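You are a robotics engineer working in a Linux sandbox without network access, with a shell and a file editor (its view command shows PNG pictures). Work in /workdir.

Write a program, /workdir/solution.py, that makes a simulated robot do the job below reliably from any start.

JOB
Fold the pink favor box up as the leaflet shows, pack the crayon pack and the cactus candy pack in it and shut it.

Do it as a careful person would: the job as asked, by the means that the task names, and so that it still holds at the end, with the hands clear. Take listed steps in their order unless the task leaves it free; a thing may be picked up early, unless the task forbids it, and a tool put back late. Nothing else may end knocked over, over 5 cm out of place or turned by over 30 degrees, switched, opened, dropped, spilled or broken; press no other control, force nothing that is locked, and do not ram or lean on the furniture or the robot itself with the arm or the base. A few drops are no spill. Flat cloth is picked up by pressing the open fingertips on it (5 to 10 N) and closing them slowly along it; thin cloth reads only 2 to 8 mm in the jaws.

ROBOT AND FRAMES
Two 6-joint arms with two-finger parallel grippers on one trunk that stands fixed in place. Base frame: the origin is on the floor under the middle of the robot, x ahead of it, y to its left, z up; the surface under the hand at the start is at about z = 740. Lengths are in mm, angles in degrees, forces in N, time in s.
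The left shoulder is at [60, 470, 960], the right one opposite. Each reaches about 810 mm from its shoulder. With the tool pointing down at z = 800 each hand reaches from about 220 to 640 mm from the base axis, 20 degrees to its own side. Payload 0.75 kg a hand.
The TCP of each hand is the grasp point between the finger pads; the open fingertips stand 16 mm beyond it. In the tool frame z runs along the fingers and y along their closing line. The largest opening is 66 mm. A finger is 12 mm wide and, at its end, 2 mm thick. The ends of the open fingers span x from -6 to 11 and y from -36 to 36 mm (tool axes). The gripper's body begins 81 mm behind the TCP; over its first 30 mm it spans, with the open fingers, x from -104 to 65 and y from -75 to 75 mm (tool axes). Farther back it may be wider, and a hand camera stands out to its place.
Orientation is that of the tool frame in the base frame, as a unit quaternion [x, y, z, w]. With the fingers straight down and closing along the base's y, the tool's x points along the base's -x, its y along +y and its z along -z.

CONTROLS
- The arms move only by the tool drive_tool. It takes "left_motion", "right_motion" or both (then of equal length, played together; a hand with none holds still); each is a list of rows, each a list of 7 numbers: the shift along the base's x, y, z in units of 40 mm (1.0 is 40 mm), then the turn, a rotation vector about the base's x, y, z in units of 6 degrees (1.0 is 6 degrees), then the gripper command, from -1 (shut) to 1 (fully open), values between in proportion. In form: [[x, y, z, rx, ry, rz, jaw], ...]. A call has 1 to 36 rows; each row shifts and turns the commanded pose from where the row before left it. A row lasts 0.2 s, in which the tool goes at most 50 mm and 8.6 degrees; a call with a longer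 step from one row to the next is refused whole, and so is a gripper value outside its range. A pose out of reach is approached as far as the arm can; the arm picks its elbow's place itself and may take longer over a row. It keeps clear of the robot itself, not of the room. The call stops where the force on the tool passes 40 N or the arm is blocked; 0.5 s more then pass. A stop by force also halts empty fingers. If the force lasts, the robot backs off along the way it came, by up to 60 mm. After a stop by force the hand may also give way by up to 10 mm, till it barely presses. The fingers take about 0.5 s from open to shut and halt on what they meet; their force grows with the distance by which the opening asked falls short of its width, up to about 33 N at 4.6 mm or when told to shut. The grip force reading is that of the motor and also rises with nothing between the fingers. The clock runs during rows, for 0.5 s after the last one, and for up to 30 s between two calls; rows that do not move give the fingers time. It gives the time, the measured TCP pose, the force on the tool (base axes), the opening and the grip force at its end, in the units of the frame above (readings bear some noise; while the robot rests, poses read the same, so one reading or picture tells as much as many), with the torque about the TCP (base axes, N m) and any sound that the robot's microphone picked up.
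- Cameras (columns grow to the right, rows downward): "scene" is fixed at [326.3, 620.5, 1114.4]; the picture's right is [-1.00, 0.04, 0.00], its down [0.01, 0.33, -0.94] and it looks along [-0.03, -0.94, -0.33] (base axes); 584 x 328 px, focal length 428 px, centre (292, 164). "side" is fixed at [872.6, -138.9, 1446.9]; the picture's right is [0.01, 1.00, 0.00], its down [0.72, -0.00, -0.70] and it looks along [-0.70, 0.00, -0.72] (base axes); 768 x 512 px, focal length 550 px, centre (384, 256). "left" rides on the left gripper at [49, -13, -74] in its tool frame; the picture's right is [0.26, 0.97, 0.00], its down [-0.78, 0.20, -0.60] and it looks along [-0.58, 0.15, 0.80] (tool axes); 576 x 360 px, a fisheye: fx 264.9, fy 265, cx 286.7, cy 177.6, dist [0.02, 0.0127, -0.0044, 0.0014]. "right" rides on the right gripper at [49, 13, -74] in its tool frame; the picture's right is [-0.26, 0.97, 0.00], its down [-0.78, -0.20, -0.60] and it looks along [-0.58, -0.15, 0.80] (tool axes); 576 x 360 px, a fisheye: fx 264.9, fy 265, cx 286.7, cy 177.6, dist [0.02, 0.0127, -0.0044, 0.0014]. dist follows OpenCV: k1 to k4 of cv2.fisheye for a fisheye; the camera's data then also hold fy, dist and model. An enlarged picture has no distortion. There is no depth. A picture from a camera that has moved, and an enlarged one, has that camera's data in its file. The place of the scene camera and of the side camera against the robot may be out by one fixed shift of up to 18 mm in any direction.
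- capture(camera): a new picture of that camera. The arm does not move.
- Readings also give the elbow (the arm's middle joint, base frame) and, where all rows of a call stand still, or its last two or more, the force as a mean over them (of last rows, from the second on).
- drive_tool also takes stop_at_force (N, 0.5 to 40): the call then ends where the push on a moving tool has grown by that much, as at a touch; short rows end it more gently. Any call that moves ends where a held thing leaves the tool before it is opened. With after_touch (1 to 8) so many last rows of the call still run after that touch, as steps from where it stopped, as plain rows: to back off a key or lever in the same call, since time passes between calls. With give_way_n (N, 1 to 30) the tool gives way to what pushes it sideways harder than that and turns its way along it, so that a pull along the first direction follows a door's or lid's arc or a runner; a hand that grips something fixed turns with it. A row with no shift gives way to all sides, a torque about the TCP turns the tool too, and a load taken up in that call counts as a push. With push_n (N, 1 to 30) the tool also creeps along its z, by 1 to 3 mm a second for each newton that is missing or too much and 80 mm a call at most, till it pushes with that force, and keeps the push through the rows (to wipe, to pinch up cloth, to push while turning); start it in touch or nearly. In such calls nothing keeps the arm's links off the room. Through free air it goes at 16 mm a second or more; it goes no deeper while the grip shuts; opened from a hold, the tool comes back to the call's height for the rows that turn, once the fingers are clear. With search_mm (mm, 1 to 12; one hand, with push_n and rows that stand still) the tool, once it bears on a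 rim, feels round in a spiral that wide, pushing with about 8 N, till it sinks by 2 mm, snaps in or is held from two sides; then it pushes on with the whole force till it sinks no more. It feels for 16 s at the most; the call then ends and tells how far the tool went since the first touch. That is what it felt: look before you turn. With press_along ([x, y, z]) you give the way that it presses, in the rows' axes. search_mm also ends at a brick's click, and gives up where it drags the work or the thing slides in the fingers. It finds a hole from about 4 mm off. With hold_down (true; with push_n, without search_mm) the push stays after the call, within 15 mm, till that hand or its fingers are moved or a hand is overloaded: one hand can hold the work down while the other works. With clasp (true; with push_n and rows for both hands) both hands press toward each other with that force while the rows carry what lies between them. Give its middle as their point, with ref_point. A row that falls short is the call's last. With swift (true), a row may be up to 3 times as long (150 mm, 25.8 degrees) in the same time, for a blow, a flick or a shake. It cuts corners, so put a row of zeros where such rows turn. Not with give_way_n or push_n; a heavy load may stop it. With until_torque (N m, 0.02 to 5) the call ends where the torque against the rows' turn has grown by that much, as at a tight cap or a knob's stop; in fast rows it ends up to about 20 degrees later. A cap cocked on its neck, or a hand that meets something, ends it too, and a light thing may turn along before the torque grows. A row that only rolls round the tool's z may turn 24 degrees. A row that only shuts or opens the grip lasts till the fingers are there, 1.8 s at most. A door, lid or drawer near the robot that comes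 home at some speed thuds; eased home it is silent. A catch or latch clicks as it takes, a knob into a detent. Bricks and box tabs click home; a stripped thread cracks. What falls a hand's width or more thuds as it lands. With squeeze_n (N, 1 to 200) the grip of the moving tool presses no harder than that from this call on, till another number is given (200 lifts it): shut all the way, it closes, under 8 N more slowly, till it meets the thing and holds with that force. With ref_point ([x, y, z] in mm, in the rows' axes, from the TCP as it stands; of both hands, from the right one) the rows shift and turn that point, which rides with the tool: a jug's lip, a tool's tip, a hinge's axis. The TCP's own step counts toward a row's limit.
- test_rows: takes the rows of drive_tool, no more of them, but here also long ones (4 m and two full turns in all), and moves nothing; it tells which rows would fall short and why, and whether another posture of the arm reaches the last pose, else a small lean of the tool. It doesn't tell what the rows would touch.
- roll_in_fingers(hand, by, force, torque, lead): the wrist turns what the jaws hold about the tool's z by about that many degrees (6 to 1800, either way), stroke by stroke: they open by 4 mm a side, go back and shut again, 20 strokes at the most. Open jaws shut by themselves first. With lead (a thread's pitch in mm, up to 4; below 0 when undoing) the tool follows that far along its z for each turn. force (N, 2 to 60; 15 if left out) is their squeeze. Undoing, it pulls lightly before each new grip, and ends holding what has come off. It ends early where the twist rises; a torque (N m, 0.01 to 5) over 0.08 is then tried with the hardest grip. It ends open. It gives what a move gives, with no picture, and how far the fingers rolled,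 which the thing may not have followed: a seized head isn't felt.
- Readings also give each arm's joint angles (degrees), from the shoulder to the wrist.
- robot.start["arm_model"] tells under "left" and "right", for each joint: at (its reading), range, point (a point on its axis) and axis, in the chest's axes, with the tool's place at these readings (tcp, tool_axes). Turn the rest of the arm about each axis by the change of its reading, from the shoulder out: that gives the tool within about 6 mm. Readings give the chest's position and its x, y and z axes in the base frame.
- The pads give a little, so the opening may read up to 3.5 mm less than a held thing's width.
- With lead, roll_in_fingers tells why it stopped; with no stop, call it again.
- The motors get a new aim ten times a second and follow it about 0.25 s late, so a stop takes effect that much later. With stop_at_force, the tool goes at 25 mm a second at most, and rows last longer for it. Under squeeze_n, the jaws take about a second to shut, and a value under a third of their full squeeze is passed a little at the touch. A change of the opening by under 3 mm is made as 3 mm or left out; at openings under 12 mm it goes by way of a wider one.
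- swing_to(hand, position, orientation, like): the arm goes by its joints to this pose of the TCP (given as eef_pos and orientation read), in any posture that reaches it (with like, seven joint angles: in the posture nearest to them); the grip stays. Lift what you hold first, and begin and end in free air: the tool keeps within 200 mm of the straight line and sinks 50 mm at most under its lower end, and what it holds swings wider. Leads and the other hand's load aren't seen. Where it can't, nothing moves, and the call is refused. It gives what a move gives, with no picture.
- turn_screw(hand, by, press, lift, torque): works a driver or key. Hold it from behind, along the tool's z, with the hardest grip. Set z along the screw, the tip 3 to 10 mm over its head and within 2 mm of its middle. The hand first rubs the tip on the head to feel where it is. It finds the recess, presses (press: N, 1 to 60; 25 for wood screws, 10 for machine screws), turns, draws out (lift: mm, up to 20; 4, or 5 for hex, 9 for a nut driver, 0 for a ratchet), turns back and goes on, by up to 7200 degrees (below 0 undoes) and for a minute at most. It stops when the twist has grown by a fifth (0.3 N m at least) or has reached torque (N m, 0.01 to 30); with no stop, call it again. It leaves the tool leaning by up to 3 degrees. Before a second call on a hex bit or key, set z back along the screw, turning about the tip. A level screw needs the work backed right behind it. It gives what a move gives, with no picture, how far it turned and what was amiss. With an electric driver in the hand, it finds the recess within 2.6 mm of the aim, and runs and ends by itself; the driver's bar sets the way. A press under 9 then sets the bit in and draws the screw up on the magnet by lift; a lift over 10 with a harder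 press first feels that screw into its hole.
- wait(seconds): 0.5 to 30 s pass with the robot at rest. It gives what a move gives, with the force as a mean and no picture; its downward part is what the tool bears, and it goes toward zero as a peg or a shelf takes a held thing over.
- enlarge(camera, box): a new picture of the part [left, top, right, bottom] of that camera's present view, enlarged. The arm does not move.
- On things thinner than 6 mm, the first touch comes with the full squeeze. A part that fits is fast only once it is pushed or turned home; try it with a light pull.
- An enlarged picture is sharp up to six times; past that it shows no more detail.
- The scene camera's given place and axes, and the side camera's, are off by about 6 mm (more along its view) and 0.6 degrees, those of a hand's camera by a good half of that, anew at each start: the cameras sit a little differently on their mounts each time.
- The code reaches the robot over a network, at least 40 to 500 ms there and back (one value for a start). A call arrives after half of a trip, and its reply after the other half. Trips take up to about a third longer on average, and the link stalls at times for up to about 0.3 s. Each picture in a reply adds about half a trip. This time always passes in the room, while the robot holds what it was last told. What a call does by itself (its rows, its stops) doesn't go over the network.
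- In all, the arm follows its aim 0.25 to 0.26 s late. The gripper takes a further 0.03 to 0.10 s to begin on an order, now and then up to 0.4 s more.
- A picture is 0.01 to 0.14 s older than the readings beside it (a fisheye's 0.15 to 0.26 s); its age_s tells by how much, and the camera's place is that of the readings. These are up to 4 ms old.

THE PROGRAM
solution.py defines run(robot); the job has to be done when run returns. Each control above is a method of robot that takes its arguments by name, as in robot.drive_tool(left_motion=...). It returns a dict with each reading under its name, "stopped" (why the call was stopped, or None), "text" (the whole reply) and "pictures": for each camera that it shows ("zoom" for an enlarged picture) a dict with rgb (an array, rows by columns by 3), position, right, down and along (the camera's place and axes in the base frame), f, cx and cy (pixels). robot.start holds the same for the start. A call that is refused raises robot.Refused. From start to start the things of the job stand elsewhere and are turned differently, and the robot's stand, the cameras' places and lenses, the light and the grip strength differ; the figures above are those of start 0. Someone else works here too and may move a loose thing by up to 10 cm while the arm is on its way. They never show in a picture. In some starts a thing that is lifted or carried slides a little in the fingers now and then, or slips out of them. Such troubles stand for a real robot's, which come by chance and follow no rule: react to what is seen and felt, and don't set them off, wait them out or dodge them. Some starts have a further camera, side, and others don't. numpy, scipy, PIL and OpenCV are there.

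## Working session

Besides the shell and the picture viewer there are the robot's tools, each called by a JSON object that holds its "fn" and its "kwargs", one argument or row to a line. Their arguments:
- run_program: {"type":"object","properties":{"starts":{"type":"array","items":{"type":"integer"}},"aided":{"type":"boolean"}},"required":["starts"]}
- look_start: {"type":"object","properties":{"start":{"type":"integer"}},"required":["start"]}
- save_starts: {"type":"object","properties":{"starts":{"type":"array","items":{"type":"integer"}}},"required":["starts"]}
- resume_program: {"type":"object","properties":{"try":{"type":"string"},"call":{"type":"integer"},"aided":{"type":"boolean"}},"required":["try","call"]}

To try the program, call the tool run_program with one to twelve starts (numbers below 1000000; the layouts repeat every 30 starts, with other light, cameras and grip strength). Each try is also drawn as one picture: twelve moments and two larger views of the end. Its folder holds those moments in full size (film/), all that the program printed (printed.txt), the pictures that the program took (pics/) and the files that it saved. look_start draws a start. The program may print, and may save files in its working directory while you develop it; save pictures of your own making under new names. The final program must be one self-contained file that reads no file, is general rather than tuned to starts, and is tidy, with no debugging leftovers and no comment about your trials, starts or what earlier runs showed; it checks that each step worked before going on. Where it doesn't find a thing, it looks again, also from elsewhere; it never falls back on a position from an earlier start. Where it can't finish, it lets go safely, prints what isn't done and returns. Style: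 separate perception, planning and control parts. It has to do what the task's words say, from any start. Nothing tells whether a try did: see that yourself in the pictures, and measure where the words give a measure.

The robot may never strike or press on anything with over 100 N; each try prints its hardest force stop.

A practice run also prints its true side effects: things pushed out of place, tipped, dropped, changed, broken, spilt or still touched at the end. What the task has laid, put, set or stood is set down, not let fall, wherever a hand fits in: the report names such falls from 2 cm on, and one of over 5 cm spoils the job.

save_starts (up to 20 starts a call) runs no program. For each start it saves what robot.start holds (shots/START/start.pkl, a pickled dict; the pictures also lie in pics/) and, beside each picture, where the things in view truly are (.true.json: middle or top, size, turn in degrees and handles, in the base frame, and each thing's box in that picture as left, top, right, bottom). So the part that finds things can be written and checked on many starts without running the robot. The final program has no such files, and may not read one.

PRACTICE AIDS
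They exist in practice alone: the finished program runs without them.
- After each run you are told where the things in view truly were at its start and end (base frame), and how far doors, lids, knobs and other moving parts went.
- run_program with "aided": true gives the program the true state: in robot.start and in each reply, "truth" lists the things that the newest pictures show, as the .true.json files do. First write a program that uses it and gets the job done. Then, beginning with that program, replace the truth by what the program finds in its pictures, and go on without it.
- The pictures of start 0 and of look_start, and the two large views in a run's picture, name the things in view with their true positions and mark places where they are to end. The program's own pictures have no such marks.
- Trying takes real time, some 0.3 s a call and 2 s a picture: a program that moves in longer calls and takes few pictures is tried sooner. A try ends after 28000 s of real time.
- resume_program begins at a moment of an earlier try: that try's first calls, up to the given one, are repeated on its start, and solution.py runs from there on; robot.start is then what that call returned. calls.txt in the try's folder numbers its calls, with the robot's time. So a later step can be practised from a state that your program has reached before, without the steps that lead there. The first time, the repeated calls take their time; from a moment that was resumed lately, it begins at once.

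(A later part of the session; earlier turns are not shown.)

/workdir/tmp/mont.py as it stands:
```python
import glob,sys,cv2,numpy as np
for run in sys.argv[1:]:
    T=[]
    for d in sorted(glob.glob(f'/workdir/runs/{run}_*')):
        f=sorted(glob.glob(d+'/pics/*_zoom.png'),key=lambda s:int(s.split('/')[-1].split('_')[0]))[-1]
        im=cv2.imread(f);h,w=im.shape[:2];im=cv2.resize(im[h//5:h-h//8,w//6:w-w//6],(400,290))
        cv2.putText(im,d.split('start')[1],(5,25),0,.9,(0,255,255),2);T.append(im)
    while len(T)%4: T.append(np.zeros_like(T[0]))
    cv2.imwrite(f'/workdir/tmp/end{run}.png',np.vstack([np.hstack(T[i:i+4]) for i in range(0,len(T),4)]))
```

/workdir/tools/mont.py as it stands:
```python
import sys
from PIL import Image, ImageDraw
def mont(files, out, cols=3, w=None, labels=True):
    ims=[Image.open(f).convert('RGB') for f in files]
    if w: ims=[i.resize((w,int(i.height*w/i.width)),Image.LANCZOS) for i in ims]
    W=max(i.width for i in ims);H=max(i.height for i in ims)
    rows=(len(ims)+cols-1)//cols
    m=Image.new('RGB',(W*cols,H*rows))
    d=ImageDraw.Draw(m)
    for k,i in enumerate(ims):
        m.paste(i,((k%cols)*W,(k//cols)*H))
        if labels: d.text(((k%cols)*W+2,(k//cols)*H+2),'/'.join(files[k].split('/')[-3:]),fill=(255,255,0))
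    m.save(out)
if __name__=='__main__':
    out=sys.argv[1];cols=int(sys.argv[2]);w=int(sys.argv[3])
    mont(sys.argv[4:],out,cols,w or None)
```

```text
truly, at the end (base frame, mm): pink favor box middle [373.0, 1.0, 741.0], turned -92.0 degrees; crayon pack middle [377.0, 32.0, 752.0], turned 177.0 degrees; pink favor box inside top [377.0, 1.0, 743.0], turned -92.0 degrees; cactus candy pack middle [371.0, -31.0, 753.0], turned 177.0 degrees; pink favor box left wall top middle [375.0, 86.0, 796.0], turned to 92.6 degrees (shut 90.0, open 0.0); pink favor box right wall top middle [370.0, -84.0, 796.0], turned to 93.6 degrees (shut 90.0, open 0.0); pink favor box left outer wall middle [375.0, 89.0, 769.0], turned to 89.5 degrees (shut 90.0, open 0.0); pink favor box right outer wall middle [370.0, -88.0, 769.0], turned to 89.5 degrees (shut 90.0, open 0.0); pink favor box left front ear middle [343.0, 87.0, 768.0], turned to 89.5 degrees (shut 90.0, open 0.0); pink favor box left inner wall middle [375.0, 82.0, 769.0], turned to 86.7 degrees (shut 90.0, open 0.0); pink favor box right front ear middle [338.0, -83.0, 768.0], turned to 89.5 degrees (shut 90.0, open 0.0); pink favor box right inner wall middle [370.0, -81.0, 769.0], turned to 85.7 degrees (shut 90.0, open 0.0); pink favor box left lid wing middle [375.0, 73.0, 775.0], turned to 103.3 degrees (shut 90.0, open 0.0); pink favor box right back ear middle [401.0, -85.0, 767.0], turned to 89.5 degrees (shut 90.0, open 0.0); pink favor box right lid wing middle [371.0, -72.0, 775.0], turned to 103.3 degrees (shut 90.0, open 0.0); pink favor box left back ear middle [406.0, 85.0, 767.0], turned to 89.5 degrees (shut 90.0, open 0.0)
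truly, parts that move: pink favor box right front ear turns from 90 (shut) to 0 (open) degrees: -0 at the start, -44.5 to 172 on the way, 89.5 at the end; pink favor box front wall turns from 90 (shut) to 0 (open) degrees: 0 at the start, 0 to 150.9 on the way, 89.3 at the end; pink favor box right outer wall turns from 90 (shut) to 0 (open) degrees: -0 at the start, -0 to 90.7 on the way, 89.5 at the end; pink favor box right wall top turns from 90 (shut) to 0 (open) degrees: 0 at the start, 0 to 98.6 on the way, 93.6 at the end; pink favor box left wall top turns from 90 (shut) to 0 (open) degrees: 0 at the start, 0 to 98 on the way, 92.6 at the end; pink favor box left outer wall turns from 90 (shut) to 0 (open) degrees: -0 at the start, -0 to 90.5 on the way, 89.5 at the end; pink favor box right inner wall turns from 90 (shut) to 0 (open) degrees: 0 at the start, 0 to 109.6 on the way, 85.7 at the end; pink favor box left inner wall turns from 90 (shut) to 0 (open) degrees: 0 at the start, 0 to 110.5 on the way, 86.7 at the end

start 4817: the program ran to its end; ended at 738 s after 392 calls; force stops 0; side effects: none; picture: runs/110_start4817/film.png
truly, at the start (base frame, mm): pink favor box middle [339.0, -16.0, 741.0], turned -123.0 degrees; crayon pack middle [413.0, 227.0, 749.0], turned 138.0 degrees; pink favor box inside top [343.0, -18.0, 743.0], turned -123.0 degrees; cactus candy pack middle [371.0, -355.0, 750.0], turned -174.0 degrees; pink favor box left front ear middle [329.0, 121.0, 741.0], turned to -0.0 degrees (shut 90.0, open 0.0); pink favor box left outer wall middle [402.0, 82.0, 741.0], turned to -0.0 degrees (shut 90.0, open 0.0); pink favor box left wall top middle [419.0, 108.0, 741.0], turned to 0.0 degrees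 (shut 90.0, open 0.0); pink favor box right back ear middle [349.0, -153.0, 741.0], turned to 0.0 degrees (shut 90.0, open 0.0); pink favor box right lid wing middle [427.0, -188.0, 741.0], turned to 0.0 degrees (shut 90.0, open 0.0); pink favor box left inner wall middle [435.0, 133.0, 741.0], turned to 0.0 degrees (shut 90.0, open 0.0); pink favor box front wall middle [269.0, 30.0, 741.0], turned to 0.0 degrees (shut 90.0, open 0.0); pink favor box right wall top middle [259.0, -139.0, 741.0], turned to 0.0 degrees (shut 90.0, open 0.0); pink favor box right inner wall middle [243.0, -164.0, 741.0], turned to 0.0 degrees (shut 90.0, open 0.0); pink favor box right outer wall middle [276.0, -113.0, 741.0], turned to -0.0 degrees (shut 90.0, open 0.0); pink favor box left back ear middle [468.0, 32.0, 741.0], turned to 0.0 degrees (shut 90.0, open 0.0); pink favor box back wall middle [410.0, -61.0, 741.0], turned to -0.0 degrees (shut 90.0, open 0.0)
truly, at the end (base frame, mm): pink favor box middle [382.0, -3.0, 741.0], turned -85.0 degrees; crayon pack middle [377.0, 31.0, 752.0], turned -175.0 degrees; pink favor box inside top [386.0, -2.0, 743.0], turned -85.0 degrees; cactus candy pack middle [381.0, -33.0, 753.0], turned -175.0 degrees; pink favor box left wall top middle [374.0, 82.0, 796.0], turned to 92.5 degrees (shut 90.0, open 0.0); pink favor box right wall top middle [390.0, -87.0, 796.0], turned to 92.8 degrees (shut 90.0, open 0.0); pink favor box left outer wall middle [373.0, 86.0, 769.0], turned to 89.5 degrees (shut 90.0, open 0.0); pink favor box right outer wall middle [390.0, -91.0, 769.0], turned to 89.5 degrees (shut 90.0, open 0.0); pink favor box right front ear middle [358.0, -90.0, 768.0], turned to 89.5 degrees (shut 90.0, open 0.0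); pink favor box left inner wall middle [374.0, 78.0, 769.0], turned to 86.7 degrees (shut 90.0, open 0.0); pink favor box left back ear middle [405.0, 85.0, 767.0], turned to 89.5 degrees (shut 90.0, open 0.0); pink favor box right inner wall middle [389.0, -84.0, 769.0], turned to 86.4 degrees (shut 90.0, open 0.0); pink favor box left front ear middle [342.0, 79.0, 768.0], turned to 89.5 degrees (shut 90.0, open 0.0); pink favor box left lid wing middle [375.0, 69.0, 775.0], turned to 103.3 degrees (shut 90.0, open 0.0); pink favor box right lid wing middle [388.0, -75.0, 775.0], turned to 103.3 degrees (shut 90.0, open 0.0); pink favor box right back ear middle [421.0, -84.0, 767.0], turned to 89.5 degrees (shut 90.0, open 0.0)
truly, parts that move: pink favor box left front ear turns from 90 (shut) to 0 (open) degrees: -0 at the start, -27.9 to 172 on the way, 89.5 at the end; pink favor box left outer wall turns from 90 (shut) to 0 (open) degrees: -0 at the start, -0 to 90.5 on the way, 89.5 at the end; pink favor box left wall top turns from 90 (shut) to 0 (open) degrees: 0 at the start, 0 to 97.9 on the way, 92.5 at the end; pink favor box right back ear turns from 90 (shut) to 0 (open) degrees: 0 at the start, 0 to 172 on the way, 89.5 at the end; pink favor box right lid wing turns from 90 (shut) to 0 (open) degrees: 0 at the start, 0 to 172 on the way, 103.3 at the end; pink favor box left inner wall turns from 90 (shut) to 0 (open) degrees: 0 at the start, 0 to 110.1 on the way, 86.7 at the end; pink favor box front wall turns from 90 (shut) to 0 (open) degrees: 0 at the start, 0 to 146.8 on the way, 89.2 at the end; pink favor box right wall top turns from 90 (shut) to 0 (open) degrees: 0 at the start, 0 to 98.7 on the way, 92.8 at the end
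```

```bash
cd /workdir && cmp solution.py tmp/solution107.py && echo "final unchanged" && cat runs/110_*/printed.txt | wc -c && python3 tmp/mont.py 110
```

```text
final unchanged
0
```

View /workdir/tmp/end110.png

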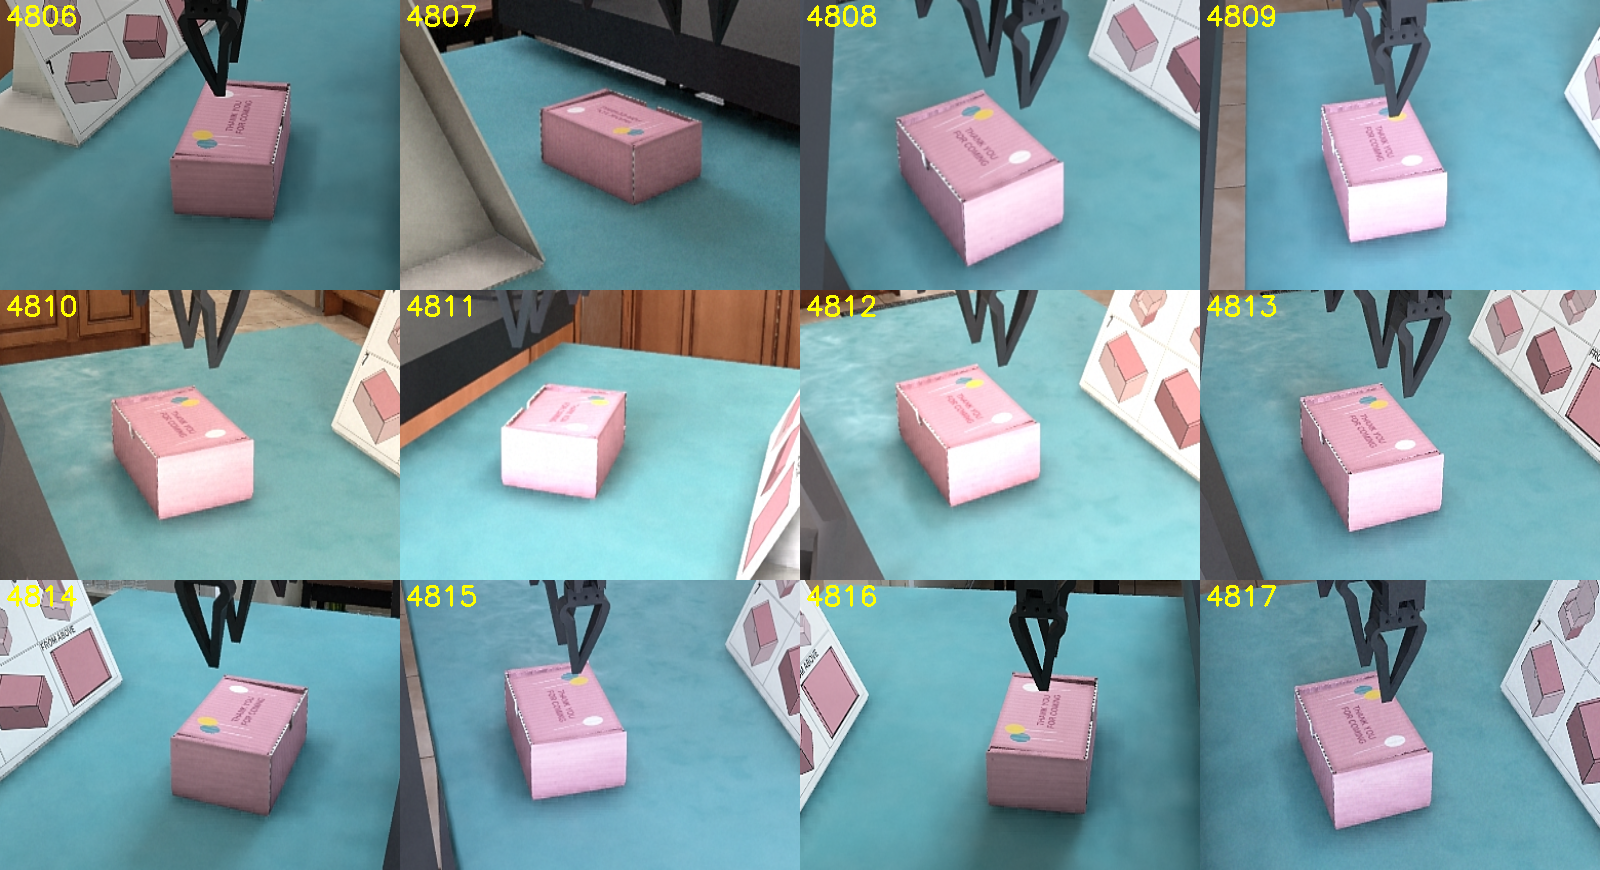

